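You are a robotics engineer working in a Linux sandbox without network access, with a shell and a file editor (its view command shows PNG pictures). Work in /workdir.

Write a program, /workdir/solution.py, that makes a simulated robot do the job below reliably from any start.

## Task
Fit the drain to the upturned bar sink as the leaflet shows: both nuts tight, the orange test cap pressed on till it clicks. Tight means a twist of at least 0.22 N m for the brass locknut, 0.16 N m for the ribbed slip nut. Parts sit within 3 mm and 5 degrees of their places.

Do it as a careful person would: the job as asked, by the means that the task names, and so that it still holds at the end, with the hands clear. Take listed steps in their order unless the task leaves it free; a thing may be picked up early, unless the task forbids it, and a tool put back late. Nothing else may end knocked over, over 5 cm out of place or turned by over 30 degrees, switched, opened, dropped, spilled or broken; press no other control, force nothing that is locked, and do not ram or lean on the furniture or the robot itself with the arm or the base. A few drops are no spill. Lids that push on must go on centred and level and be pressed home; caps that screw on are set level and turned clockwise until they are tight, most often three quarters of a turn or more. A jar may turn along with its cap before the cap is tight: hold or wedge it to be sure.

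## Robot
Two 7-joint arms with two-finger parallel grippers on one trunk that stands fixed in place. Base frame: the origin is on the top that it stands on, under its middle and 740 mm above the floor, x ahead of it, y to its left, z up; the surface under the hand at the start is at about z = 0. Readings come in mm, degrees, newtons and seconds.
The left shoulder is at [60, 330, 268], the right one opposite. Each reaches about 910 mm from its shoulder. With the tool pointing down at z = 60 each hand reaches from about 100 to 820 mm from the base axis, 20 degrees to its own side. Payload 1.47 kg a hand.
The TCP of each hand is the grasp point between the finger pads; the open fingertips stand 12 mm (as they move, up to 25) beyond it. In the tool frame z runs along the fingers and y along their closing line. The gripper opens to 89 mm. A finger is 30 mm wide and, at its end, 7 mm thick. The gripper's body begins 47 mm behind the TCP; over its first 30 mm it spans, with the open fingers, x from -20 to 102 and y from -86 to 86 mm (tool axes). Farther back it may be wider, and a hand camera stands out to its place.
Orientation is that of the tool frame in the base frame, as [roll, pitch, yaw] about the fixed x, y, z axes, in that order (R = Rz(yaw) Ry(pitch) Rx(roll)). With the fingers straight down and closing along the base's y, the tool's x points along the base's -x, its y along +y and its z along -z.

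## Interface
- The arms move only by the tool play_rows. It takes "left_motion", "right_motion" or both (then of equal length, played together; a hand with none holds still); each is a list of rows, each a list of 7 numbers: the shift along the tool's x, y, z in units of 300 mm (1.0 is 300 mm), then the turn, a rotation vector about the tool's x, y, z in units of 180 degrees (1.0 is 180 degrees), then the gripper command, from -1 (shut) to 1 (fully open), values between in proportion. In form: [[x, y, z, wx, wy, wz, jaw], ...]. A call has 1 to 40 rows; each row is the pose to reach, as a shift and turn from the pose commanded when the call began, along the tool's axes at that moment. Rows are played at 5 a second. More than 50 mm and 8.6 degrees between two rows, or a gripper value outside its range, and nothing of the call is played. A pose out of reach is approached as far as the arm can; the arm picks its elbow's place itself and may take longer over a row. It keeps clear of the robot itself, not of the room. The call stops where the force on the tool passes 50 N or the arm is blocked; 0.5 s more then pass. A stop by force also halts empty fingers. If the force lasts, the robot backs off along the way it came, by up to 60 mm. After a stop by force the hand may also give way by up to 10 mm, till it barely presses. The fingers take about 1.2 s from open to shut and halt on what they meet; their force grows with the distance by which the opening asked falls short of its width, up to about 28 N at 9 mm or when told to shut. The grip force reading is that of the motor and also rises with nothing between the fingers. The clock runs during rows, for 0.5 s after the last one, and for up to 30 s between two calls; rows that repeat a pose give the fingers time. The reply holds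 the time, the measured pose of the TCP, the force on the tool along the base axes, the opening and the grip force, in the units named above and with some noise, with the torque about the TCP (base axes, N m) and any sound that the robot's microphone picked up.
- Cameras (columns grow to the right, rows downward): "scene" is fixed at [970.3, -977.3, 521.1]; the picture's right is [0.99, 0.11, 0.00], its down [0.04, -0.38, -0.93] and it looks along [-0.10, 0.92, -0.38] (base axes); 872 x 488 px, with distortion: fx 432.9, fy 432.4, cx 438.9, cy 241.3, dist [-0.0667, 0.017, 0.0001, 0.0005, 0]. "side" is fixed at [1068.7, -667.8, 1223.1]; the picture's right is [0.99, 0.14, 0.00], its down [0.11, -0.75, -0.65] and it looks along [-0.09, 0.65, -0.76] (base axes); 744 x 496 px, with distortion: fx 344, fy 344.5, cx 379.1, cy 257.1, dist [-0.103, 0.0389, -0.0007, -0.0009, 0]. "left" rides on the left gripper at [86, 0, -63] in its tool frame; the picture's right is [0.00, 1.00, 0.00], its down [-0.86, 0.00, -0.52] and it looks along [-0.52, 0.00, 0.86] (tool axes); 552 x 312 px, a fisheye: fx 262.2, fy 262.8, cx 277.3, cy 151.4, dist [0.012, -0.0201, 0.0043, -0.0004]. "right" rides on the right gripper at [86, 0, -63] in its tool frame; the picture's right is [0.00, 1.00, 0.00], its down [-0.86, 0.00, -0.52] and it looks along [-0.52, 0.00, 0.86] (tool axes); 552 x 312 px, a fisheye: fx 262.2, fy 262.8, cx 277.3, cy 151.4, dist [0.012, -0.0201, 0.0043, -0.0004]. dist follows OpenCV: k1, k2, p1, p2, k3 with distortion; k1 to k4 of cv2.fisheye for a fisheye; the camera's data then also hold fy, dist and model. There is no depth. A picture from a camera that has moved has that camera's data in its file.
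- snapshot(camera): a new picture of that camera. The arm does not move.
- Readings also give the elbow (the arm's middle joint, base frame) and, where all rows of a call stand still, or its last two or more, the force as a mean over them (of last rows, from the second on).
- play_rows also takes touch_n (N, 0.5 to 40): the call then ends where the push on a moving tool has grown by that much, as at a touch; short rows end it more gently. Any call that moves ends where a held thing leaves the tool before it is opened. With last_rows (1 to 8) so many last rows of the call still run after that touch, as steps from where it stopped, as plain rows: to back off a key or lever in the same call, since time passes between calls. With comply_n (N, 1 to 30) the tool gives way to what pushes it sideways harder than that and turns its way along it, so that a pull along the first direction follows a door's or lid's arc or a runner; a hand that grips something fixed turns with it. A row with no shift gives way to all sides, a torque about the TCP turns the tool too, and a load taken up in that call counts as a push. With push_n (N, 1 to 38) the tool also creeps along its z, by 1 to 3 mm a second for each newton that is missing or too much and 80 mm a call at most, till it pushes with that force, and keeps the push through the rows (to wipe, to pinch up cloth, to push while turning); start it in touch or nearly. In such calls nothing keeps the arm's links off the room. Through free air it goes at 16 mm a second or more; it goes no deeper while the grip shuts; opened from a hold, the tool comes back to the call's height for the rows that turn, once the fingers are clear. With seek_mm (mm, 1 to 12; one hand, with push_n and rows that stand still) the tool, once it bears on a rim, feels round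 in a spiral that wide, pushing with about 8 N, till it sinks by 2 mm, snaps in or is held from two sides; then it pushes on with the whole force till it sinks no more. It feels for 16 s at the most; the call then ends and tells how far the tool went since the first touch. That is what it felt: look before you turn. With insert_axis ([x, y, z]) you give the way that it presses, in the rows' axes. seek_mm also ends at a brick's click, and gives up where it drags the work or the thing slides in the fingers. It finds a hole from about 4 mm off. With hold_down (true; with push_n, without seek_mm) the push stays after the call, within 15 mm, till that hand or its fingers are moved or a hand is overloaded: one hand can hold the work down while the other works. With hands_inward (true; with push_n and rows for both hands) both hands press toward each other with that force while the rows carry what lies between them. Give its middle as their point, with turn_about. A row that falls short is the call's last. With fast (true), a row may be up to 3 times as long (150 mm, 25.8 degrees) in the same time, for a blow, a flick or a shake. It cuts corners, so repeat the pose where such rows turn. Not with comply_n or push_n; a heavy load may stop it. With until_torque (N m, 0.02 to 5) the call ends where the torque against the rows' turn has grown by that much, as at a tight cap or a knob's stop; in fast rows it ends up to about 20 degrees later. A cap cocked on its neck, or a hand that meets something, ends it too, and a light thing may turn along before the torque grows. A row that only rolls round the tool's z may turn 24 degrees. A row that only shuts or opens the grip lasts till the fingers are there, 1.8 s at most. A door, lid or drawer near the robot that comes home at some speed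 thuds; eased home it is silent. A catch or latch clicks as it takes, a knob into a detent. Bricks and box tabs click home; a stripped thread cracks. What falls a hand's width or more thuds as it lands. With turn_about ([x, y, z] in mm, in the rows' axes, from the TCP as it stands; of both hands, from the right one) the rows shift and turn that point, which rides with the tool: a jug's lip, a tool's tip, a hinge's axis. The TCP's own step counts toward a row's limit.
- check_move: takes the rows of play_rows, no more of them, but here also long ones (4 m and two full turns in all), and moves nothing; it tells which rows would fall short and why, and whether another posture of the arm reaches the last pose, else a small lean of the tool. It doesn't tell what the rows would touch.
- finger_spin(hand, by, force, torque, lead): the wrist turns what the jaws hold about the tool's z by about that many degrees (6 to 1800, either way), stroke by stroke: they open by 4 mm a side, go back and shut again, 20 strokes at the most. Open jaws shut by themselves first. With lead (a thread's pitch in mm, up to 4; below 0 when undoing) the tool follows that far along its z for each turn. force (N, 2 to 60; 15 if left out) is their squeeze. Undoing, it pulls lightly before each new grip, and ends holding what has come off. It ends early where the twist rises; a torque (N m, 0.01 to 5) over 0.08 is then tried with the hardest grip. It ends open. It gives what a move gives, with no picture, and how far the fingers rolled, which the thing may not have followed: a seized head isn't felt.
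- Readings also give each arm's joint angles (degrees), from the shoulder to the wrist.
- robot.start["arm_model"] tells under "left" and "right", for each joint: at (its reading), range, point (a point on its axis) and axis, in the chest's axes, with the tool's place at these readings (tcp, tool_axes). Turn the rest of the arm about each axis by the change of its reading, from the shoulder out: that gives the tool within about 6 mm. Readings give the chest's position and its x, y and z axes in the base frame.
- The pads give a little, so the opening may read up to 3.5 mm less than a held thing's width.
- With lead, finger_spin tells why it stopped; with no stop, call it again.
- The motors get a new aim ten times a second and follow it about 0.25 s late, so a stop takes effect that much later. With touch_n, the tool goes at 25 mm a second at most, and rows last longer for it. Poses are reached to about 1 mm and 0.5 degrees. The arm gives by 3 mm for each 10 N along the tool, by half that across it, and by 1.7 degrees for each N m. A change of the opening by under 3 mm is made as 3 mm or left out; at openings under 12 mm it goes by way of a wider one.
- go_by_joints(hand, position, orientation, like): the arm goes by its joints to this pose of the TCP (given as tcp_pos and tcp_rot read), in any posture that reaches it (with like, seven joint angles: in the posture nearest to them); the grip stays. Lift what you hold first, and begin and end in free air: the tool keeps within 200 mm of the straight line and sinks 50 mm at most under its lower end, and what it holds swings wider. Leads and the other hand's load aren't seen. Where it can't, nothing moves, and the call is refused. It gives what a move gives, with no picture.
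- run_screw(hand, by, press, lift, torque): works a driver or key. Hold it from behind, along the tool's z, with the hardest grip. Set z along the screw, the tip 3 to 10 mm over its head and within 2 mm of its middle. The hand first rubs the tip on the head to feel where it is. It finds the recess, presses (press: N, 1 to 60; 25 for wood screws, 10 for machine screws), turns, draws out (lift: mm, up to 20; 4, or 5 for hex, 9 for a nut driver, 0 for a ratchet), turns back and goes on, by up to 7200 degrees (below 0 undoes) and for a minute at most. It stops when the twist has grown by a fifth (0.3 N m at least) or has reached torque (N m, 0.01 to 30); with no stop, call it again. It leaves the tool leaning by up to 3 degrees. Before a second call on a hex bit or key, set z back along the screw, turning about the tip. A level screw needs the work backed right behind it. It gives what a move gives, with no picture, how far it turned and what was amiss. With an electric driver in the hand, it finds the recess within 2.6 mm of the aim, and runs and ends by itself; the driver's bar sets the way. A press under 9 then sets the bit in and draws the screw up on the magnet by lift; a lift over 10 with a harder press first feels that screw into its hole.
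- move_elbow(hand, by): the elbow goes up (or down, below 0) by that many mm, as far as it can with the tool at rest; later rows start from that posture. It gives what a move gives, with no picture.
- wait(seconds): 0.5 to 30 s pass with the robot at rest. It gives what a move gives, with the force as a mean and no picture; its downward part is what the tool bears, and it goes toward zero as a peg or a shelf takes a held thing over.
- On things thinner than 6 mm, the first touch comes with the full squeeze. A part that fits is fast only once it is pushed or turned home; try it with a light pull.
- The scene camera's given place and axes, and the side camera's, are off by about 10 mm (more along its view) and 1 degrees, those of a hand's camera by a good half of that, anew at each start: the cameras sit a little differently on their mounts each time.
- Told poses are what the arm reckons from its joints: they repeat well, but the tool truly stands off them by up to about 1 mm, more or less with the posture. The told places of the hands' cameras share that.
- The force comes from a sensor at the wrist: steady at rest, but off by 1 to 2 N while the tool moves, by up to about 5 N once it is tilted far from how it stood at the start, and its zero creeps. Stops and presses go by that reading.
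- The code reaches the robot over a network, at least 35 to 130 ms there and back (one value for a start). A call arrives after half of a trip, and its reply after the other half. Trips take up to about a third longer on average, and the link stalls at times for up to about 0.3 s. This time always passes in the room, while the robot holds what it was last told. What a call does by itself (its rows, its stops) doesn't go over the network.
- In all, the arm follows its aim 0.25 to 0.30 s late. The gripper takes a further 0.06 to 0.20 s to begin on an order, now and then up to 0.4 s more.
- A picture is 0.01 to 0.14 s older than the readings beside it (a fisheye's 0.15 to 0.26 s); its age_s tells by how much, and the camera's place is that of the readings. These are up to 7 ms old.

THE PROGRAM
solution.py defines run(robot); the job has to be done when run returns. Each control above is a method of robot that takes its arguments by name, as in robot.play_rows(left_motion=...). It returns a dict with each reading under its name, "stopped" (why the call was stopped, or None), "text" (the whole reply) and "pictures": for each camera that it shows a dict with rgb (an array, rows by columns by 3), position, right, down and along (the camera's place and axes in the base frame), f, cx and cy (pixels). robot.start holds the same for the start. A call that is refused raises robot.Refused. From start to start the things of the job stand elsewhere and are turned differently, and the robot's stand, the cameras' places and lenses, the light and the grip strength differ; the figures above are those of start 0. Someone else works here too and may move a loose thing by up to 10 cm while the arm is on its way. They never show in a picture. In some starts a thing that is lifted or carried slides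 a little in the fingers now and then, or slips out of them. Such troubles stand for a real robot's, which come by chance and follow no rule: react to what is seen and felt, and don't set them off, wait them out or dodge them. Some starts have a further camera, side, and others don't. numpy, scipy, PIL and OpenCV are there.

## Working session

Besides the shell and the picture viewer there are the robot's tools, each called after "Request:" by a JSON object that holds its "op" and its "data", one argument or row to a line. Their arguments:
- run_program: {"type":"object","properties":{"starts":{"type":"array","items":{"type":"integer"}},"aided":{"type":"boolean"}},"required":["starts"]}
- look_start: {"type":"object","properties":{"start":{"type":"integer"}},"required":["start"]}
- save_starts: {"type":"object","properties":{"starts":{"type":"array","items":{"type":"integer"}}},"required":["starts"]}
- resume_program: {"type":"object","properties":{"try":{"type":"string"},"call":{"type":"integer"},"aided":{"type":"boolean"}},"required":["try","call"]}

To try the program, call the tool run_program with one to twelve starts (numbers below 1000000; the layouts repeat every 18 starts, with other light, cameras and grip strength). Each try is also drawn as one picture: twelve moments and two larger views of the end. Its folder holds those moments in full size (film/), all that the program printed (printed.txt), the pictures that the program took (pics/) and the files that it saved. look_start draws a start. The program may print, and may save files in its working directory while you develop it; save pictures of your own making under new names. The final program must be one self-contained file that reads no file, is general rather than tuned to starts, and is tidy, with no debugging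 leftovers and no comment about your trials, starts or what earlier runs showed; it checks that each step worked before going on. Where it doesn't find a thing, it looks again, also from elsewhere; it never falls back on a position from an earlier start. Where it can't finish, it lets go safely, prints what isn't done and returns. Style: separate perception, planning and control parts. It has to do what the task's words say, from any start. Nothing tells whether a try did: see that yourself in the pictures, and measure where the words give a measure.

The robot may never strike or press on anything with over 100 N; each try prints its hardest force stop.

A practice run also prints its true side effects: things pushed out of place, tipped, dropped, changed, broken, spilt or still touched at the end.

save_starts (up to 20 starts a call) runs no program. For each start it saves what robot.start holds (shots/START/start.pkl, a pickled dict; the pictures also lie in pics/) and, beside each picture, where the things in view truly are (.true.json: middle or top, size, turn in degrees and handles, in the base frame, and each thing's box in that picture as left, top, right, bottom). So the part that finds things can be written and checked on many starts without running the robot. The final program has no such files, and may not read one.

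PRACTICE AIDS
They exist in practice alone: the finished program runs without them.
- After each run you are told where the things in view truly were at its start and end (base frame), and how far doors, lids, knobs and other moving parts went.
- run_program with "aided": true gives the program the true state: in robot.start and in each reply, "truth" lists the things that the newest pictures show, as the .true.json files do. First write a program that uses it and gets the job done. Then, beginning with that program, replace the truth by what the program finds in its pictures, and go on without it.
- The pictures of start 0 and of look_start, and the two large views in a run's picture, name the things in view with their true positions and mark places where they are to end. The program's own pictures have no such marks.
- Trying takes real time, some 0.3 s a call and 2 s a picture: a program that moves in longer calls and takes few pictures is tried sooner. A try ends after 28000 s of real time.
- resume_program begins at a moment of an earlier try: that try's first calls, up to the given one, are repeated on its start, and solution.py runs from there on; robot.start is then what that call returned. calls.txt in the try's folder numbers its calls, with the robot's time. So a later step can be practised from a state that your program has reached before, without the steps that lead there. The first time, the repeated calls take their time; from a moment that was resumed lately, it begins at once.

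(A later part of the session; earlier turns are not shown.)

```bash
cd /workdir; cat dev/sum.py; cat dev/crop.py; cat dev/v.py; for s in 147 148 154 155; do echo == $s; grep -n -i "locknut" runs/066_start$s/log.txt | head -60 | cut -c1-220; done
```

```text
# compact summary of logs: sum.py 026 [027 ...]
import sys,glob,re,os
for d in [d for a in sys.argv[1:] for d in sorted(glob.glob('/workdir/runs/'+a+'*'))]:
    print('==',os.path.basename(d)); probes=0; tw=[]; notes=[]; low={}
    for l in open(d+'/log.txt'):
        l=l.strip(); w=l.split(); head=' '.join(w[:2]); k=w[3]
        if k=='start': probes=0
        if k=='feel': probes+=1
        if k=='lower' and (probes>1 or w[4]!='True'): notes.append('%s:probes%d'%(w[1],probes))
        if k=='tamp': notes.append(w[1]+':tamp')
        if k=='twist_released': notes.append('rel'+w[4])
        if k in('swing','examine'): notes.append(w[1]+':'+k)
        if k=='rodgap': low['sight_rod']=min(low.get('sight_rod',99),float(w[4]))
        if k=='twist': tw.append(w[4])
        if k=='advance': turned=w[6]
        if k=='tighten': notes.append('T%s(%s)%s'%(turned,' '.join(x.replace('0.','.') for x in tw[-3:]),'' if w[4]=='True' else 'no')); tw=[]
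        if k in('text','stopped','REFUSED') and 'snap' not in l or k=='>>' and 'Fitted' not in l: print('  ',l[:220])
        m=re.search(r's=([\d.]+)',l)
        if m: low[k]=min(low.get(k,9),float(m[1]))
        m=re.search(r'err \[([^\]]*)\]',l)
        if m:
            e=[float(x) for x in m[1].split()]
            if max(abs(e[0]),abs(e[1]))>1.9 or abs(e[2])>2.2: print('  ',re.sub(r' +',' ',l)[:170])
        m=re.search(r'\[(\d+)s\]',l)
        if m and int(m[1])>12: notes.append('%s:%s cpu%s'%(w[1],k,m[1]))
    print('  ',' '.join(notes),'| min',' '.join('%s %.2f'%(k[6:],v) for k,v in low.items()),'| end',' '.join(w[:3]))
# crop.py PARTINDEX RUN:i,j ... -> pics/m.png, crops round the true part
exec(open('/workdir/dev/v.py').read())
ims=[]; size=int(globals().get('SIZE',90))
for a in sys.argv[1:]:
    if a.isdigit(): P=PARTS[int(a)]; continue
    if a[0]=='s': size=int(a[1:]); continue
    run,idx=a.split(':')
    for i in idx.split(','):
        v=pic(run,i); t=v.truth.get(NAMES[P])
        if not t: continue
        c=np.clip(v.project(vec(*t['centre'])).round().astype(int),-100,650); h=size//2
        im=cv2.copyMakeBorder(v.image.astype(np.uint8),400,600,400,400,0)[c[1]+400-h:c[1]+400+h,c[0]+400-h:c[0]+400+h]
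        im=cv2.resize(im,(220,220),interpolation=cv2.INTER_CUBIC); cv2.putText(im,'%s:%s t%s'%(run.split('start')[1],i,t['tilt']),(2,14),0,0.5,(0,255,0),1); ims.append(im)
ims+=[ims[0]*0]*(-len(ims)%7)
cv2.imwrite('/workdir/pics/m.png',np.vstack([np.hstack(ims[i:i+7]) for i in range(0,len(ims),7)])[...,::-1])
exec(open('/workdir/dev/lib.py').read())
NAMES={GASKET:'rubber gasket',FRICTION_RING:'friction ring',LOCKNUT:'brass locknut',WASHER:'tailpiece washer',TAILPIECE:'flanged tailpiece',SLIP_NUT:'ribbed slip nut',CAP:'test cap'}
WOOD={}
def pic(run,i):
    f=glob.glob(f'/workdir/runs/{run if "_" in run else run+"*"}/p_{int(i):03d}_*.pkl')[0]; v=load(f); d=pickle.load(open(f,'rb'))
    if d.get('mount') is not None: v.remount(d['mount'])
    s=d['state']; P=lambda p:p and Pose(*p); c=Cell(P(s['bench']),P(s['leaflet']),P(s['sink']),P(s.get('board')),{PARTS[k]:P(p) for k,p in s['loose'].items()},{PARTS[k]:P(p) for k,p in s['fitted'].items()})
    g=sorted(glob.glob(f.rsplit('/',1)[0]+'/p_*'+f[-9:]))
    if d.get('mount') is not None: v.wood=WOOD.setdefault(g[0],None) if WOOD.get(g[0]) is not None else WOOD.__setitem__(g[0],load(g[2*('right' in f)]).wood) or WOOD[g[0]]
    v.cell=c; v.held=s['grasp'] and (PARTS[s['grasp'][0]],P(s['grasp'][1])); v.mount=d.get('mount'); return v
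def tpose(v,part):
    t=v.truth[NAMES[part]]; return Pose(vec(*t['centre']),turn(UP,t['yaw'])@turn((t['tilt'],0,0)))
class Dummy:
    class Refused(Exception): pass
def job_at(run,i):
    v=pic(run,i); r=Dummy(); r.start=v.read; j=Job(r); c=j.cell; c.__dict__.update(v.cell.__dict__); c.unhooked=True
    c.rail_passed=j.mover.left.kin.clearance(j.mover.left.posture[None],[c.rail(300.0)])[0]>20; return j,v
== 147
102:#253 p27 354s sight_again locknut [ 390.7 -293.2   26.4] t0.0 y17 s=1.71| err [ 0.7 -1.2 -0.6] t0 y107.0 
106:#259 p28 360s sight_again locknut [ 390.6 -293.4   26.4] t0.0 y17 s=1.77| err [ 0.6 -1.4 -0.6] t0 y107.0 
111:#266 p29 371s sight_held locknut from [-0.3 -0.  14.3] ax0.2 to [-0.3 -0.7 14.7] t179.7 y-113 s=1.78 ax-0.0 | err [1.2 0.  0.6] t0 
115:#267 p29 373s >> Setback: the locknut is not in the hand.
120:#274 p31 382s sight_again locknut [ 468.5 -137.9    7. ] t3.2 y10 s=1.68| err [ 0.5 -0.9  0. ] t177 y-35.0 
124:#277 p32 388s sight_again locknut [ 468.6 -138.2    6.9] t3.1 y10 s=1.76| err [ 0.6 -1.2 -0.1] t177 y-35.0 
127:#284 p33 399s sight_again locknut [ 468.8 -138.2    5.4] t0.0 y11 s=1.68| err [ 0.8 -1.2 -1.6] t177 y-35.0 
136:#323 p34 462s sight_again locknut [ 475.4 -183.3    5.4] t0.0 y10 s=1.65| err [ 0.4 -0.3 -0.6] t180 y-35.0 
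139:#329 p35 470s sight_again locknut [ 475.5 -183.7    5.4] t0.0 y10 s=1.69| err [ 0.5 -0.7 -0.6] t180 y-35.0 
159:#375 p40 536s sight_again locknut [ 481.  -181.5    5.4] t0.0 y11 s=1.67| err [ 1.  -1.5  0.4] t180 y-35.0 
162:#381 p41 544s sight_again locknut [ 480.9 -181.1    5.4] t0.0 y11 s=1.80| err [ 0.9 -1.1  0.4] t180 y-35.0 
169:#392 p41 561s >> Setback: the locknut is not in the hand.
174:#403 p43 576s sight_again locknut [ 475.3 -180.5    5.4] t0.0 y12 s=1.66| err [-7.7 -0.5 -0.6] t180 y-34.0 
177:#409 p44 583s sight_again locknut [ 475.1 -180.5    5.4] t0.0 y11 s=1.79| err [-7.9 -0.5 -0.6] t180 y-34.0 
181:#420 p45 600s sight_held locknut from [-0.4 -0.  21.4] ax0.2 to [-0.4 -0.7 21.9] t179.9 y-112 s=1.76 ax0.1 | err [ 1.5 -0.4  0.2] t180 
183:#426 p46 607s sight_held locknut from [-0.4 -0.7 21.9] ax0.1 to [-0.3 -0.6 22.3] t179.8 y-112 s=1.61 ax0.2 | err [ 1.4 -0.6  1.2] t180 
188:#437 p47 624s sight_on_stack locknut [497.1  11.6 111.3] t0.0 y22 s=1.53| err [ 0.1 -1.4  0.3] t180 y-23.0 
192:#446 p48 638s sight_on_stack locknut [496.9  12.4 111. ] t0.3 y22 s=1.62| err [-0.1 -0.6 -0. ] t180 y-23.0 
216:#504 p50 793s sight_on_stack locknut [497.9  10.  111.5] t0.4 y-69 s=1.60| err [-0.1 -1.   0.5] t180 y-113.0 
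218:#504 p50 793s >> Setback: the locknut is not tight on its seat.
234:#547 p54 857s >> Setback: the fingers did not close on the locknut.
257:#603 p56 1007s sight_on_stack locknut [496.9   8.3 111.5] t0.3 y-114 s=1.55| err [-0.1 -0.7  0.5] t180 y156.0 
259:#603 p56 1007s >> Setback: the locknut is not tight on its seat.
282:#654 p58 1153s sight_on_stack locknut [497.8   8.  111.6] t0.1 y-69 s=1.65| err [-0.2 -1.   0.6] t180 y66.0 
284:#654 p58 1153s >> Setback: the locknut is not tight on its seat.
314:#729 p63 1332s sight_on_stack locknut [497.6   7.4 111.5] t0.1 y-113 s=1.57| err [ 0.6 -0.6  0.5] t180 y-23.0 
316:#729 p63 1332s >> Setback: the locknut is not tight on its seat.
339:#780 p65 1473s sight_on_stack locknut [497.5   7.4 111.2] t0.3 y-113 s=1.65| err [ 0.5 -1.6  0.2] t180 y-113.0 
341:#780 p65 1473s >> Setback: the locknut is not tight on its seat.
364:#829 p67 1616s sight_on_stack locknut [497.7   6.2 111.3] t0.0 y-113 s=1.70| err [ 0.7 -0.8  0.3] t180 y157.0 
366:#829 p67 1616s >> Setback: the locknut is not tight on its seat.
396:#903 p72 1790s sight_on_stack locknut [497.7   4.4 111.3] t0.1 y-112 s=1.58| err [ 0.7 -0.6  0.3] t180 y67.0 
398:#903 p72 1790s >> Setback: the locknut is not tight on its seat.
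421:#955 p74 1934s sight_on_stack locknut [498.2   3.6 111.3] t0.2 y-112 s=1.64| err [ 0.2 -1.4  0.3] t180 y-22.0 
423:#955 p74 1934s >> Setback: the locknut is not tight on its seat.
446:#1004 p76 2076s sight_on_stack locknut [498.1   3.  111.4] t0.0 y-112 s=1.63| err [ 0.1 -1.   0.4] t180 y-112.0 
448:#1004 p76 2076s >> Stopped: the locknut is not tight on its seat. Not done: locknut, tailpiece washer, tailpiece, slip nut, test cap.
== 148
73:#164 p23 220s sight_again locknut [ 167.7 -114.5   26.4] t0.0 y-0 s=1.69| err [-0.3  0.5 -0.6] t0 y45.0 
79:#170 p24 227s sight_again locknut [ 167.7 -114.4   26.4] t0.0 y-1 s=1.69| err [-0.3  0.6 -0.6] t0 y45.0 
83:#173 p25 230s sight_again locknut [ 167.6 -114.5   26.4] t0.0 y44 s=1.72| err [-0.4  0.5 -0.6] t0 y45.0 
88:#180 p26 241s sight_held locknut from [ 0.4 -0.  14.6] ax-0.3 to [ 0.3 -0.3 15.8] t179.8 y-112 s=1.83 ax-0.2 | err [ 0.   0.3 -0. ] t0 
92:#181 p26 243s >> Setback: the locknut is not in the hand.
97:#192 p28 258s sight_again locknut [246.7 -56.2   5.4] t0.0 y26 s=1.79| err [-0.3 -0.2 -0.6] t180 y26.0 
100:#195 p29 263s sight_again locknut [246.8 -56.    5.4] t0.0 y26 s=1.80| err [-0.2 -0.  -0.6] t180 y26.0 
104:#205 p30 279s sight_held locknut from [-0.1 -0.  16.3] ax0.1 to [-0.1  0.2 15.7] t179.6 y-158 s=1.85 ax-0.3 | err [-0.  -0.1  0.2] t180 
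106:#215 p31 292s sight_held locknut from [-0.1  0.2 15.7] ax-0.3 to [-0.1 -0.2 15.8] t179.8 y-158 s=1.79 ax-0.2 | err [-0.1 -0.4 -0.5] t180 
111:#226 p32 308s sight_on_stack locknut [419.8  35.6 111.6] t0.5 y38 s=1.43| err [-0.2  0.6  0.6] t180 y38.0 
115:#243 p33 332s sight_on_stack locknut [421.6  35.1 111.2] t0.2 y37 s=1.55| err [1.6 0.1 0.2] t180 y38.0 
138:#298 p35 476s sight_on_stack locknut [416.8  35.5 111.4] t0.2 y-52 s=1.66| err [-1.2 -0.5  0.4] t180 y-52.0 
140:#298 p35 476s >> Setback: the locknut is not tight on its seat.
171:#385 p40 673s sight_on_stack locknut [415.9  35.2 111.6] t0.2 y-52 s=1.55| err [-1.1  0.2  0.6] t180 y-142.0 
173:#385 p40 673s >> Setback: the locknut is not tight on its seat.
196:#437 p42 817s sight_on_stack locknut [414.   35.4 111.5] t0.4 y-52 s=1.56| err [-1.   0.4  0.5] t180 y128.0 
198:#437 p42 817s >> Setback: the locknut is not tight on its seat.
221:#489 p44 967s sight_on_stack locknut [411.9  36.  111.3] t0.5 y-52 s=1.53| err [-1.1  0.   0.3] t180 y38.0 
223:#489 p44 967s >> Setback: the locknut is not tight on its seat.
254:#581 p49 1171s sight_on_stack locknut [411.   34.8 111.6] t0.0 y-53 s=1.58| err [-1.  -0.2  0.6] t180 y-53.0 
256:#581 p49 1171s >> Setback: the locknut is not tight on its seat.
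279:#630 p51 1313s sight_on_stack locknut [409.5  34.2 111.5] t0.1 y-53 s=1.58| err [-1.5  0.2  0.5] t180 y-143.0 
281:#630 p51 1313s >> Setback: the locknut is not tight on its seat.
304:#679 p53 1453s sight_on_stack locknut [407.9  34.2 111.7] t0.3 y-52 s=1.58| err [-1.1  0.2  0.7] t180 y127.0 
306:#679 p53 1453s >> Setback: the locknut is not tight on its seat.
338:#769 p58 1656s sight_on_stack locknut [406.   33.9 111.5] t0.4 y-53 s=1.58| err [-1.  -0.1  0.5] t180 y37.0 
340:#769 p58 1656s >> Setback: the locknut is not tight on its seat.
363:#818 p60 1798s sight_on_stack locknut [405.1  33.5 111.5] t0.2 y-53 s=1.59| err [-0.9  0.5  0.5] t180 y-53.0 
365:#818 p60 1798s >> Setback: the locknut is not tight on its seat.
388:#870 p62 1941s sight_on_stack locknut [403.6  33.7 111.5] t0.3 y-53 s=1.57| err [-0.4 -0.3  0.5] t180 y-143.0 
390:#870 p62 1941s >> Setback: the locknut is not tight on its seat.
422:#955 p67 2137s sight_on_stack locknut [402.6  32.8 111.5] t0.3 y-54 s=1.49| err [-0.4 -0.2  0.5] t180 y126.0 
424:#955 p67 2137s >> Setback: the locknut is not tight on its seat.
447:#1007 p69 2280s sight_on_stack locknut [401.3  34.4 111.7] t0.5 y-54 s=1.55| err [-0.7  0.4  0.7] t180 y36.0 
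449:#1007 p69 2280s >> Setback: the locknut is not tight on its seat.
472:#1059 p71 2423s sight_on_stack locknut [399.7  33.2 111.6] t0.1 y-54 s=1.56| err [-1.3  0.2  0.6] t180 y-54.0 
474:#1059 p71 2423s >> Stopped: the locknut is not tight on its seat. Not done: locknut, tailpiece washer, tailpiece, slip nut, test cap.
== 154
68:#175 p21 236s sight_again locknut [ 434.1 -268.7   26.4] t0.0 y13 s=1.69| err [ 0.1  0.3 -0.6] t0 y103.0 
72:#181 p22 242s sight_again locknut [ 434.5 -268.6   26.4] t0.0 y13 s=1.80| err [ 0.5  0.4 -0.6] t0 y103.0 
77:#188 p23 253s sight_held locknut from [ 0.  -0.  14.8] ax-0.0 to [ 0.  -0.5 15.1] t179.8 y-113 s=1.75 ax-0.1 | err [-0.2 -0.7  0.7] t0 
81:#189 p23 256s >> Setback: the locknut is not in the hand.
86:#198 p25 268s sight_again locknut [ 444.4 -145.1    6.4] t2.1 y4 s=1.75| err [ 0.4 -0.1 -0.6] t178 y3.0 
89:#204 p26 275s sight_again locknut [ 444.6 -144.9    6.2] t1.7 y3 s=1.76| err [ 0.6  0.1 -0.8] t178 y3.0 
93:#214 p27 291s sight_held locknut from [ 0.3 -0.  19.4] ax-11.9 to [ 0.3 -0.4 19.4] t167.7 y-112 s=1.80 ax-12.1 | err [-0.7 -0.1  0.1] t178 
110:#251 p32 346s sight_again locknut [ 401.8 -182.4    5.4] t0.0 y6 s=1.75| err [ 0.8 -0.4 -0.6] t0 y-85.0 
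113:#257 p33 354s sight_again locknut [ 401.9 -182.1    5.4] t0.0 y5 s=1.84| err [ 0.9 -0.1 -0.6] t0 y-85.0 
117:#265 p34 368s sight_held locknut from [-0.5 -0.  16.5] ax0.0 to [-0.7 -0.7 15.7] t179.7 y-67 s=1.78 ax-0.3 | err [ 0.5  0.1 -0.4] t0 
119:#271 p35 375s sight_held locknut from [-0.7 -0.7 15.7] ax-0.3 to [-0.7 -0.5 16.1] t179.7 y-67 s=1.74 ax-0.3 | err [ 0.6 -0.6 -0.1] t0 
124:#282 p36 390s sight_on_stack locknut [476.4  29.4 120.3] t0.4 y8 s=1.71| err [ 0.4 -0.6  0.3] t0 y-82.0 
159:#341 p38 502s sight_on_stack locknut [476.   29.8 111.5] t0.1 y93 s=1.72| err [ 0.  -0.2  0.5] t0 y-87.0 
161:#341 p38 502s >> Fitted: locknut.
== 155
79:#198 p23 278s sight_again locknut [ 469.4 -254.7   26.4] t0.0 y0 s=1.71| err [ 0.4  0.3 -0.6] t0 y90.0 
83:#203 p24 283s sight_again locknut [ 469.8 -254.7   26.4] t0.0 y-0 s=1.76| err [ 0.8  0.3 -0.6] t0 y90.0 
88:#213 p25 297s sight_held locknut from [-0.3 -0.  14.3] ax0.0 to [-0.5 -0.5 14.5] t179.7 y-113 s=1.88 ax-0.2 | err [-0.6 -0.2  0.5] t0 
92:#214 p25 300s >> Setback: the locknut is not in the hand.
97:#224 p27 314s sight_again locknut [ 408.2 -165.7    5.4] t0.0 y13 s=1.70| err [ 0.2  0.3 -0.6] t0 y-77.0 
100:#230 p28 321s sight_again locknut [ 408.4 -165.7    5.4] t0.0 y13 s=1.83| err [ 0.4  0.3 -0.6] t0 y-77.0 
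104:#240 p29 337s sight_held locknut from [-0.  -0.  16.7] ax0.4 to [-0.2 -0.6 16.9] t179.7 y-112 s=1.82 ax0.3 | err [ 0.1 -1.1  0.6] t0 
106:#247 p30 347s sight_held locknut from [-0.2 -0.6 16.9] ax0.3 to [-0.2 -0.6 16.8] t179.5 y-112 s=1.61 ax0.5 | err [-0.2 -1.2 -0. ] t0 
111:#255 p31 361s sight_on_stack locknut [491.9  17.5 120.4] t0.3 y22 s=1.64| err [ 0.9 -0.5  0.4] t0 y-68.0 
169:#336 p33 498s sight_on_stack locknut [492.2  17.6 111.4] t0.2 y106 s=1.73| err [0.2 0.6 0.4] t0 y-74.0 
171:#336 p33 498s >> Fitted: locknut.
```

```bash
cd /workdir; python dev/crop.py 2 s120 066_start147:27,28,29,34,35,41,45 066_start148:24,25,26,28,29,30,31 066_start154:22,25,26,27,32,33,34
```

```text
(no output)
```

View /workdir/pics/m.png

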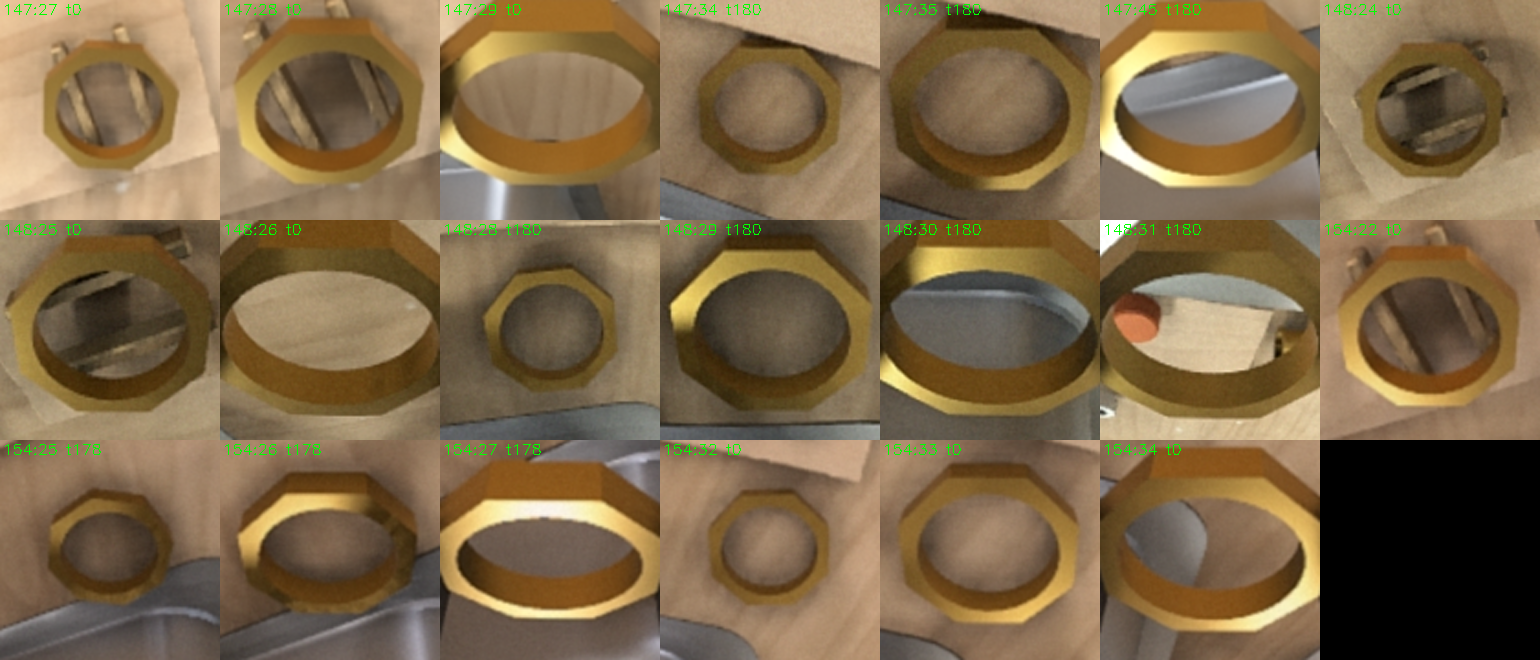

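```bash
cd /workdir; cat src/f_grasp.py
```

```text
PRE_OPEN, PINCH_OPENING = 15.0, 40.0
TAMPS = ((44.0, 117.0), (50.0, 0.0))  # openings, and how low the spigot lets the fingertips go with each
STANDOFFS = (115.0, 50.0)
PALM = 47.0
STROKE_RESERVE = 30.0
DRAG, HANDOVER_GAP = 40.0, 70.0
WASHER_LEAN = 17.0  # with more, the fingers meet the spigot before the washer's collar is in it
SLANTS = ((50, 0), (58, 2), (42, 4), (68, 6), (80, 12), (90, 16), (100, 22), (115, 44), (130, 48))
CAMERA_PLACE, CAMERA_AXIS = vec(86, 0, -63), unit(vec(-0.52, 0, 0.86))


def leaning(yaw, lean):
    """Tool orientation with the camera on the side `yaw`, and the fingers tipped towards that side by `lean`."""
    return pointing_down(yaw) @ turn((0, lean, 0))


def view_options(target, distance, yaw, lean, freedom=30):
    """Tool poses from which the hand's camera has the target in the middle, as near to the given view as may be."""
    options = []
    for turned, tipped, nearer in itertools.product(range(-freedom, freedom + 1, 15), (0, -12, 12, -24, 24), (0, 0.12)):
        axes = leaning(yaw + turned, lean + tipped)
        tool = Pose(target - axes @ (CAMERA_PLACE + distance * (1 - nearer) * CAMERA_AXIS), axes)
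        options.append(Option(0.3 * abs(turned) + 0.5 * abs(tipped) + 60 * nearer, [tool]))
    return options


def floor_under(part, pose):
    """Height that the fingertips may go down to beside a part; astride the rings' rails that is their board."""
    level = min(LEVELS, key=lambda height: abs(height - part.shape.lowest(pose)))
    return BOARD_TOP if level == RAIL_TOP and not part.offset else level


def grasp_pose(part, pose, axes, floor):
    """Tool pose that holds the part with this orientation, and how far the fingertips then reach past its band.

    Leaning fingers meet the floor with one corner; where that leaves too little hold, the part is taken nearer to it.
    """
    band, slope = pose.place(vec(0, 0, part.band)) + part.offset * axes[:, 1], axes[2, 0]
    corner = 15.0 * abs(slope) + (part.width / 2 + 7) * abs(axes[2, 1])
    room = band[2] - corner - floor - (0.6 if part.offset else 0.0 if part in RINGS else 1.5)
    lacking = (part.overlap[1] + 1.2) * -axes[2, 2] - room
    aside = np.clip(lacking / abs(slope), 0, 7) if abs(slope) > 0.15 and pose.tilt < 60 and not part.offset else 0.0
    overlap = min(part.overlap[0], (room + aside * abs(slope)) / -axes[2, 2])
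    return Pose(band - axes @ vec(-aside * np.sign(slope), 0, fingertip(part.width) - overlap), axes), overlap


def lying_orientations(pose, slants):
    """Tool orientations that close across a lying tube, at the given angles to its axis, each with what it costs."""
    side = unit(np.cross(UP, pose.axis))
    for (slant, cost), flip in itertools.product(slants, (1, -1)):
        down = turn(side, -slant) @ -pose.axis
        yield np.column_stack([np.cross(flip * side, down), flip * side, down]), cost


def upright_orientations(cell, part, pose, across):
    """Tool orientations whose closing line is square to the part's axis, each with what it costs.

    `across` is the bearing at which the fingers had best close, if there is one.
    """
    if part.shape.flats:
        yaws = bearing(pose.axes[:, 0]) + 22.5 + np.arange(0, 360, 45)
    else:
        yaws = np.arange(0, 360, 15) + (bearing((cell.board or cell.bench).axes[:, 0]) if across is None else across)
    for yaw, lean in itertools.product(yaws, (0, 12, -12, 24, -24, 36, -36)):
        closing = unit(np.cross(-pose.axis, heading(yaw)))
        axes = np.column_stack([np.cross(closing, -pose.axis), closing, -pose.axis]) @ turn((0, lean, 0))
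        askew = 0.0 if across is None else abs(wrap(yaw - 90 - across, 180))
        if axes[2, 2] < -0.72 and askew < 28:
            yield axes, 0.9 * abs(lean) + 0.6 * askew + 40 * abs(closing[2])


def grasp_options(cell, part, across=None, failed=()):
    """Ways to take a loose part; those like the tool poses that have failed cost more.

    Where something is in the fingers' way, the tube is taken nearer to its flange.
    """
    shifts = (0, 15, 30) if part is TAILPIECE and cell.loose[part].tilt > 60 else (0,)
    pose, options = cell.loose[part], []
    lowest, pose = floor_under(part, pose), pose.turned_over() if pose.tilt > 120 else pose
    blocks = cell.part_blocks(but=part) + [cell.bowl(-10 if lowest == BOWL_TOP else 0)]
    if gap_xy(pose.centre, cell.sink.centre) > 12:
        blocks += [shape.bounds(at) for shape, at in cell.stack()]
    for axes, cost in lying_orientations(pose, SLANTS) if pose.tilt > 60 else upright_orientations(cell, part, pose, across):
        for shift, floor in itertools.product(shifts, sorted({lowest, max(lowest, BOARD_TOP)})):
            tool, overlap = grasp_pose(part, pose.drawn_back(shift), axes, floor)
            poses = [tool.drawn_back(distance) for distance in STANDOFFS] + [tool]
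            near = blocks + (cell.board_blocks() if floor < BOARD_TOP else [])
            gap = min(hand_gap(at, part.width + PRE_OPEN, near) for at in (poses[1], tool.drawn_back(25), tool))
            repeats = sum((axes[:, 1] @ other.axes[:, 1]) ** 4 for other in failed if gap_xy(other.centre, tool.centre) < 25)
            if overlap >= part.overlap[1] and gap > 1.5:
                drawbacks = max(15 - gap, 0) + 15 * (floor > lowest) + 1.2 * shift + 40 * repeats
                options.append(Option(cost + drawbacks, poses, overlap - part.overlap[1]))
                break
    return options


def drag_options(cell, part):
    """Ways to put a corner of the shut fingers in or on a part by the bowl and draw it out: above, near, down and away."""
    pose, blocks, options = cell.loose[part], [cell.bowl(), *cell.part_blocks(but=part)], []
    local = cell.sink.local(pose.centre)[:2]
    if not 0 < np.abs(local).max() - BOWL_HALF < 70 or pose.centre[2] > 50:
        return []
    out = cell.sink.axes[:, :2] @ (np.sign(local) * (np.abs(local) == np.abs(local).max()))
    slack = max(part.shape.profile[:, 0].min() - 5, 0) if pose.tilt < 60 else 0.0
    for askew, lean in itertools.product((0, 20, -20, 40, -40), (-20, -28, 40, 48)):
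        axes = leaning(bearing(out) + askew + 180 * (lean > 0), lean)
        down = Pose(at_height(pose.centre, -3) - axes @ vec(-15 * np.sign(lean), 0, fingertip(0)), axes)
        near, away = down.raised(2 * pose.centre[2] + 12), Pose(down.centre + (DRAG + slack) * out, axes)
        gap = min(hand_gap(at, 0.0, blocks) for at in (near, down, away))
        if gap > 1.5:
            options.append(Option(0.2 * abs(askew) + max(15 - gap, 0), [near.drawn_back(130), near, down, away]))
    return options


def shove_options(cell, part):
    """Ways to put the shut fingers in a ring that lies on the spigot's top and push it to the middle: as for dragging."""
    ring, options = cell.fitted[part].centre, []
    way, height = unit(at_height(cell.sink.centre - ring, 0)), SPIGOT_TOP + 1.2 + fingertip(0)
    for angle in (0, 180, 25, -25, 155, -155):
        axes = pointing_down(bearing(way) + angle)
        down, across = (Pose(at_height(point, height), axes) for point in (ring - 4 * way, cell.sink.centre + 10 * way))
        options.append(Option(0.4 * abs(wrap(angle, 180)), [down.raised(70), down.raised(15), down, across]))
    return options


def offer_options(cell, held, side):
    """Ways to hold a part out to the hand on that side, top first and away from the stack."""
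    options = []
    for x, y, askew, roll in itertools.product((450, 550, 650), (-200, 0, 200), (0, -30, 30), range(0, 360, 45)):
        pose = Pose(vec(x, y, 330), frame_on(heading(90 * side + askew)) @ turn(UP, roll))
        if gap_xy(pose.centre, cell.sink.centre) > 110:
            options.append(Option(0.1 * abs(askew) + 0.02 * abs(y), [held.carrier(pose)]))
    return options


def takeover_options(part, pose, giver):
    """Ways to take a part from its top end, the fingers between those of the hand that gives it: far, and near."""
    options = []
    for flip, lean in itertools.product((1, -1), (0, 12, 24)):
        closing = flip * unit(np.cross(pose.axis, giver.axes[:, 1]))
        axes = np.column_stack([np.cross(closing, -pose.axis), closing, -pose.axis]) @ turn((0, lean, 0))
        tool = Pose(pose.place(part.band * UP) - axes[:, 2] * (fingertip(part.width) - part.overlap[0]), axes)
        options.append(Option(0.2 * lean, [tool.drawn_back(2 * HANDOVER_GAP), tool.drawn_back(HANDOVER_GAP)]))
    return options


def lay_down_options(cell, part, held, origin):
    """Ways to lay a part on the bare bench near where it lay, turned to any side."""
    lying, options = part.flattened(origin), []
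    rest = lying.centre[2] - part.shape.lowest(lying)
    for offset, angle in itertools.product(disc(380, 45), range(0, 360, 45)):
        pose = Pose(at_height(lying.centre + offset, rest), turn(UP, angle) @ lying.axes)
        if cell.is_free(pose.place(np.outer((-25, 0, 25), UP)), 42):
            tool = held.carrier(pose)
            options.append(Option(np.linalg.norm(offset) / 4, [tool.raised(110), tool.raised(15), tool]))
    return options


def tool_holding(held, centre, yaw):
    """Tool pose that puts a part, held at `held` in the tool frame, upright at `centre`; the fingers close along yaw - 90."""
    side = unit(vec(0, 1, 0) - held.axis * held.axis[1])
    axes = turn(UP, yaw) @ np.array([np.cross(held.axis, side), -side, held.axis])
    return Pose(centre - axes @ held.centre, axes)


def lowering(cell, part, held, target, yaw):
    """Tool poses that bring a held part down on the stack: high enough to see, just over the top, and at the lowest."""
    top = cell.stack_top()
    over, near, down = (tool_holding(held, at_height(target, z), yaw) for z in (top - part.shape.low + 60, top - part.shape.low + 8, part.release[0]))
    palm = down.centre[2] + (PALM - 5) * -down.axis[2] - 20 * abs(down.axes[2, 0])
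    return [over, near, down.raised(max(top - palm, 0.0) if part is SLIP_NUT else 0.0)]


def vantage(part, held, tool, point):
    """The nearest pose behind the given one from which the hand's camera sees the point past the held part."""
    back = -unit(at_height(tool.axis, 0))
    axes = turn(np.cross(back, UP), max(130 - tool.tilt, 0)) @ tool.axes
    for distance in range(0, 240, 15):
        at = Pose(tool.centre + distance * back, axes)
        hidden = part.shape.bounds(held.carried_by(at)).hides(point, at.place(CAMERA_PLACE))
        if not hidden and unit(at.local(point) - CAMERA_PLACE) @ CAMERA_AXIS > 0.9:
            return Pose(at.centre + min(distance, 25) * back, axes)
    return tool


def place_options(cell, part, held, failed_yaws=()):
    """Ways to put a held part on the stack. Their poses: where to look from, then those of the lowering."""
    top, options = at_height(cell.sink.centre, cell.stack_top()), []
    for yaw in range(0, 360, 30):
        poses = lowering(cell, part, held, top, yaw)
        repeats = sum(abs(wrap(yaw - failed)) < 50 for failed in failed_yaws)
        if hand_gap(poses[-1], part.width, [cell.bowl()]) > 0:
            options.append(Option(20.0 * repeats, [vantage(part, held, poses[0], top), *poses]))
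    return options


def probe_groups(part):
    """Where a part is tried round the aim, nearest first. Its place is less sure along the pads (x) than across them."""
    grid = 1.7 * part.play * np.array([(i + j / 2, 0.866 * j, 0) for i, j in itertools.product(range(-7, 8), repeat=2)])
    far = np.linalg.norm(grid / vec(1.65, 1, 1), axis=1)
    grid, far = grid[np.argsort(far)], np.sort(far)
    return [grid[(far >= low) & (far < high)] for low, high in ((0, 0.1), (0, 1.5), (1.5, 2.5), (2.5, 3.4))]


def wrench_pose(part, nut, yaw):
    """Tool pose whose fingers hold a nut on the spigot."""
    thread = THREADS[part]
    axes = leaning(yaw, thread.lean)
    return Pose(nut - axes[:, 2] * (fingertip(part.width) - thread.overlap), axes)


def wrench_options(part, pose):
    """Ways to reach a nut and to turn it through a stroke. Their poses: far, near, holding, and along the stroke."""
    yaws = bearing(pose.axes[:, 0]) + 22.5 + np.arange(0, 360, 45) if part.shape.flats else np.arange(0, 360, 20)
    options = []
    for (rank, stroke), yaw in itertools.product(enumerate(THREADS[part].strokes), yaws):
        arc = [wrench_pose(part, pose.centre, yaw - angle) for angle in np.arange(0, stroke + STROKE_RESERVE + 1, 30)]
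        options.append(Option(12.0 * rank, [arc[0].drawn_back(100).raised(50), arc[0].drawn_back(55), *arc], stroke))
    return options


def press_options(top):
    """Shut fingertips straight down on a point: high above it, just above it, and pressing."""
    return [Option(0.0, [Pose(top + UP * (fingertip(0) + rise), pointing_down(yaw)) for rise in (70, 6, -15)]) for yaw in range(0, 360, 30)]


def tamp_options(cell, part, askew):
    """Fingertips astride the spigot, over a ring that is hung up: above it, near it, and down in two stages.

    One finger is best over the ring's high side, or `askew` degrees round from there.
    """
    tips = [(TAMPS[0][0], SPIGOT_TOP + 45), (TAMPS[0][0], SPIGOT_TOP + 5)]
    tips += [(opening, max(lowest, part.rest + part.shape.high - 1)) for opening, lowest in TAMPS]
    options = []
    for angle in range(0, 360, 30):
        axes = pointing_down(bearing(cell.fitted[part].axis) + 90 + askew + angle)
        poses = [Pose(at_height(cell.sink.centre, z + fingertip(opening)), axes) for opening, z in tips]
        options.append(Option(0.4 * abs(wrap(angle, 180)), poses))
    return options


def pinch_options(leaflet, shift):
    """Ways to pinch the leaflet's top edge and to slide it along that edge."""
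    face, options = leaflet_face(leaflet), []
    for along, side, swing in itertools.product((-40, -100, -160), (90, -90), (0, 20, -20, 40, -40)):
        axes = face.axes @ turn(UP, side) @ turn((0, swing, 0))
        tool = Pose(face.place(vec(0, along, 18)) - fingertip(0) * axes[:, 2], axes)
        options.append(Option(0.15 * abs(swing), [tool.drawn_back(90), tool, Pose(tool.centre + shift, axes)]))
    return options


def is_hooked(cell, kin, posture):
    """Whether the arm reaches forward over the rod behind the bench, with its elbow behind it and well short of its free end."""
    rod = cell.rail(300.0)
    elbow = (kin.balls(posture[None])[0, kin.ball_link == 2][-1] - rod.centre) @ rod.axes
    return kin.clearance(posture[None], [rod])[0] < 0 and elbow[0] < 0 and elbow[1] > 70 - rod.half[1]


def unhooking(posture):
    """Postures that lead the left arm's elbow round the rod's free end, leaning back while the shoulder swings."""
    return np.array([posture, (min(posture[0], 0), -58, 0, 120, 0, 70, 0.8 * posture[6]), (-72, -70, 0, 103, 0, 64, 0.4 * posture[6]),
                     (-105, -67, 15, 102, 0, 62, 0.2 * posture[6]), (-110, -40, 70, 105, 10, 62, 0), (-125, -22, 120, 105, 15, 60, 0)])


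def leaflet_shift(cell, kin, route):
    """The least slide of the leaflet along its edge that takes it out of the route's way."""
    postures = evenly_spaced(route, 80)
    for distance in range(0, 200, 10):
        shift = -distance * cell.leaflet.axes[:, 1]
        moved = replace(cell, leaflet=Pose(cell.leaflet.centre + shift, cell.leaflet.axes))
        if kin.gaps(postures, moved.leaflet_blocks())[:, :-1].min() > 18:
            return shift
    raise Setback("the leaflet cannot be moved out of the left arm's way")
```

```bash
cd /workdir; grep -l "set_on_thread" runs/*/log.txt | tr '\n' ' '; echo; for f in $(grep -l "set_on_thread" runs/0[3-6]*/log.txt); do echo $f; grep -B3 -m2 "set_on_thread" $f | cut -c1-150 | tail -4; done | head -90; cat src/g_arm.py
```

```text
runs/037_start90/log.txt runs/066_start147/log.txt runs/066_start148/log.txt 
runs/037_start90/log.txt
#275 p31 401s grip right [448.6  70.7 130.7] F[0.4 0.2 0. ] w59.8 idle -0.01 
#276 p31 402s feel True right [447.9  70.6 131.6] F[-3.  -2.3  1.8] w57.6 short 10.4 
#277 p31 403s feel False right [447.9  70.6 131.6] F[-3.  -3.7  2.1] w57.6 short 1.2 
#279 p31 405s set_on_thread 113.34 
runs/066_start147/log.txt
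#542 p54 850s    text play_rows ['stopped in row 8 (right hand): the held thing left the tool; the commanded pose is now the measured one']
#542 p54 850s feel True right [498.7  10.3 141.6] F[-0.2 -2.7  2. ] w40.0 short 1.1 
#543 p54 851s feel True right [498.8  10.3 141.6] F[-0.4 -2.   0.4] w40.0 short 11.7 
#545 p54 853s set_on_thread 123.30 
runs/066_start148/log.txt
#342 p39 544s grip right [417.7  35.6 129.8] F[ 0.5  0.7 -0.3] w57.1 idle 0.01 
#343 p39 546s feel False right [417.3  35.6 142.3] F[ 0.5  0.2 -1.2] w57.1 short 0.4 
#344 p39 549s feel False right [417.5  35.5 130.2] F[ 0.7  0.2 -1.2] w57.1 short 0.5 
#346 p39 551s set_on_thread 111.90 


class Arm:
    """Control of one arm. It keeps the last readings and the pose that was last commanded."""

    def __init__(self, robot, readings, name, prepare):
        self.robot, self.readings, self.name = robot, readings, name
        self.prepare = prepare  # is told of each straight move beforehand
        self.kin = Kinematics(readings, name)
        self.aim, self.asked_opening = self.tool, self.opening
        self.mount = self.wood = None
        self.snaps = 0

    def reading(self, key):
        return np.array(self.readings[f"{self.name}_{key}"], float)

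    @property
    def tool(self):
        return Pose(self.reading("tcp_pos"), Rotation.from_euler("xyz", self.reading("tcp_rot"), degrees=True).as_matrix())

    @property
    def posture(self):
        return self.reading("joint angles")

    @property
    def opening(self):
        return float(self.reading("width"))

    @property
    def force(self):
        return self.reading("ft_force")

    def twist_about(self, point):
        """Torque (N m) with which the tool is held back when it turns clockwise about an upright line through the point."""
        return (self.reading("wrist_torque") + np.cross(self.tool.centre - point, self.force) / 1000)[2]

    def call(self, control, **arguments):
        try:
            reply = getattr(self.robot, control)(**arguments)
        except self.robot.Refused as refusal:
            raise NoWay(f"{control} was refused: {refusal}") from refusal
        self.readings.update(reply)
        self.snaps += any(line.startswith("heard") and ("snap" in line or "click" in line) for line in reply["text"].splitlines())
        return reply

    def play(self, poses, **options):
        """Lead the tool through the poses, one a row. Returns why it stopped early, or None."""
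        jaw = float(np.clip(self.asked_opening / 44.4 - 1, -1, 1))
        for first in range(0, len(poses), 40):
            steps = [pose.within(self.aim) for pose in poses[first:first + 40]]
            rows = [[*map(float, step.centre / 300), *map(float, turn_between(np.eye(3), step.axes) / 180), jaw] for step in steps]
            reply = self.call("play_rows", **{f"{self.name}_motion": rows}, **options)
            stopped = reply["stopped"] or ("out of reach" if "out of reach" in reply["text"] else None)
            self.aim = self.tool if stopped else poses[first:first + 40][-1]
            if stopped:
                return stopped
        return None

    def head_for(self, goal, step, **options):
        """Go straight towards the goal; open fingers go on when something that they brushed comes free of them."""
        self.prepare(self, [goal])
        for _ in range(3):
            stopped = self.play(poses_between(self.aim, goal, step, 8.0), **options)
            if not (stopped and "left the tool" in stopped and self.asked_opening):
                break
        return stopped

    def move(self, goal, step=25.0):
        stopped = self.head_for(goal, step)
        if stopped:
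            raise Setback(f"the {self.name} arm was stopped: {stopped}")

    def feel(self, goal, step=1.5, force=3.5):
        """Move slowly towards the goal until something is touched; whether that happened."""
        return self.head_for(goal, step, touch_n=force) is not None

    def settle(self, goal):
        """Move there, and work off what the arm falls short by."""
        self.move(goal)
        for _ in range(3):
            miss = np.concatenate([goal.centre - self.tool.centre, turn_between(self.tool.axes, goal.axes)])
            if np.linalg.norm(miss[:3]) < 0.35:
                break
            self.move(self.aim.nudged(0.8 * miss))

    def shift(self, offset, step=25.0):
        self.move(Pose(self.aim.centre + offset, self.aim.axes), step)

    def grip(self, opening):
        if opening != self.asked_opening:
            self.asked_opening = opening
            self.play([self.aim])

    def go_by_joints(self, posture, goal=None):
        goal = goal or self.kin.pose(posture)
        angles = Rotation.from_matrix(goal.axes).as_euler("xyz", degrees=True)
        stopped = self.call("go_by_joints", hand=self.name, position=goal.centre.tolist(), orientation=angles.tolist(),
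                            like=posture.tolist())["stopped"]
        self.aim = self.tool if stopped else goal
        if stopped:
            raise Setback(f"the {self.name} arm was stopped: {stopped}")

    def rest(self, seconds=0.5):
        self.call("wait", seconds=seconds)

    def look(self, screens):
        """A picture from the hand's camera, once the arm is at rest."""
        self.rest()
        view = View(self.robot.snapshot(camera=self.name)["pictures"][self.name], self.tool, self.opening, screens, self.wood)
        return view if self.mount is None else view.remount(self.mount)
```

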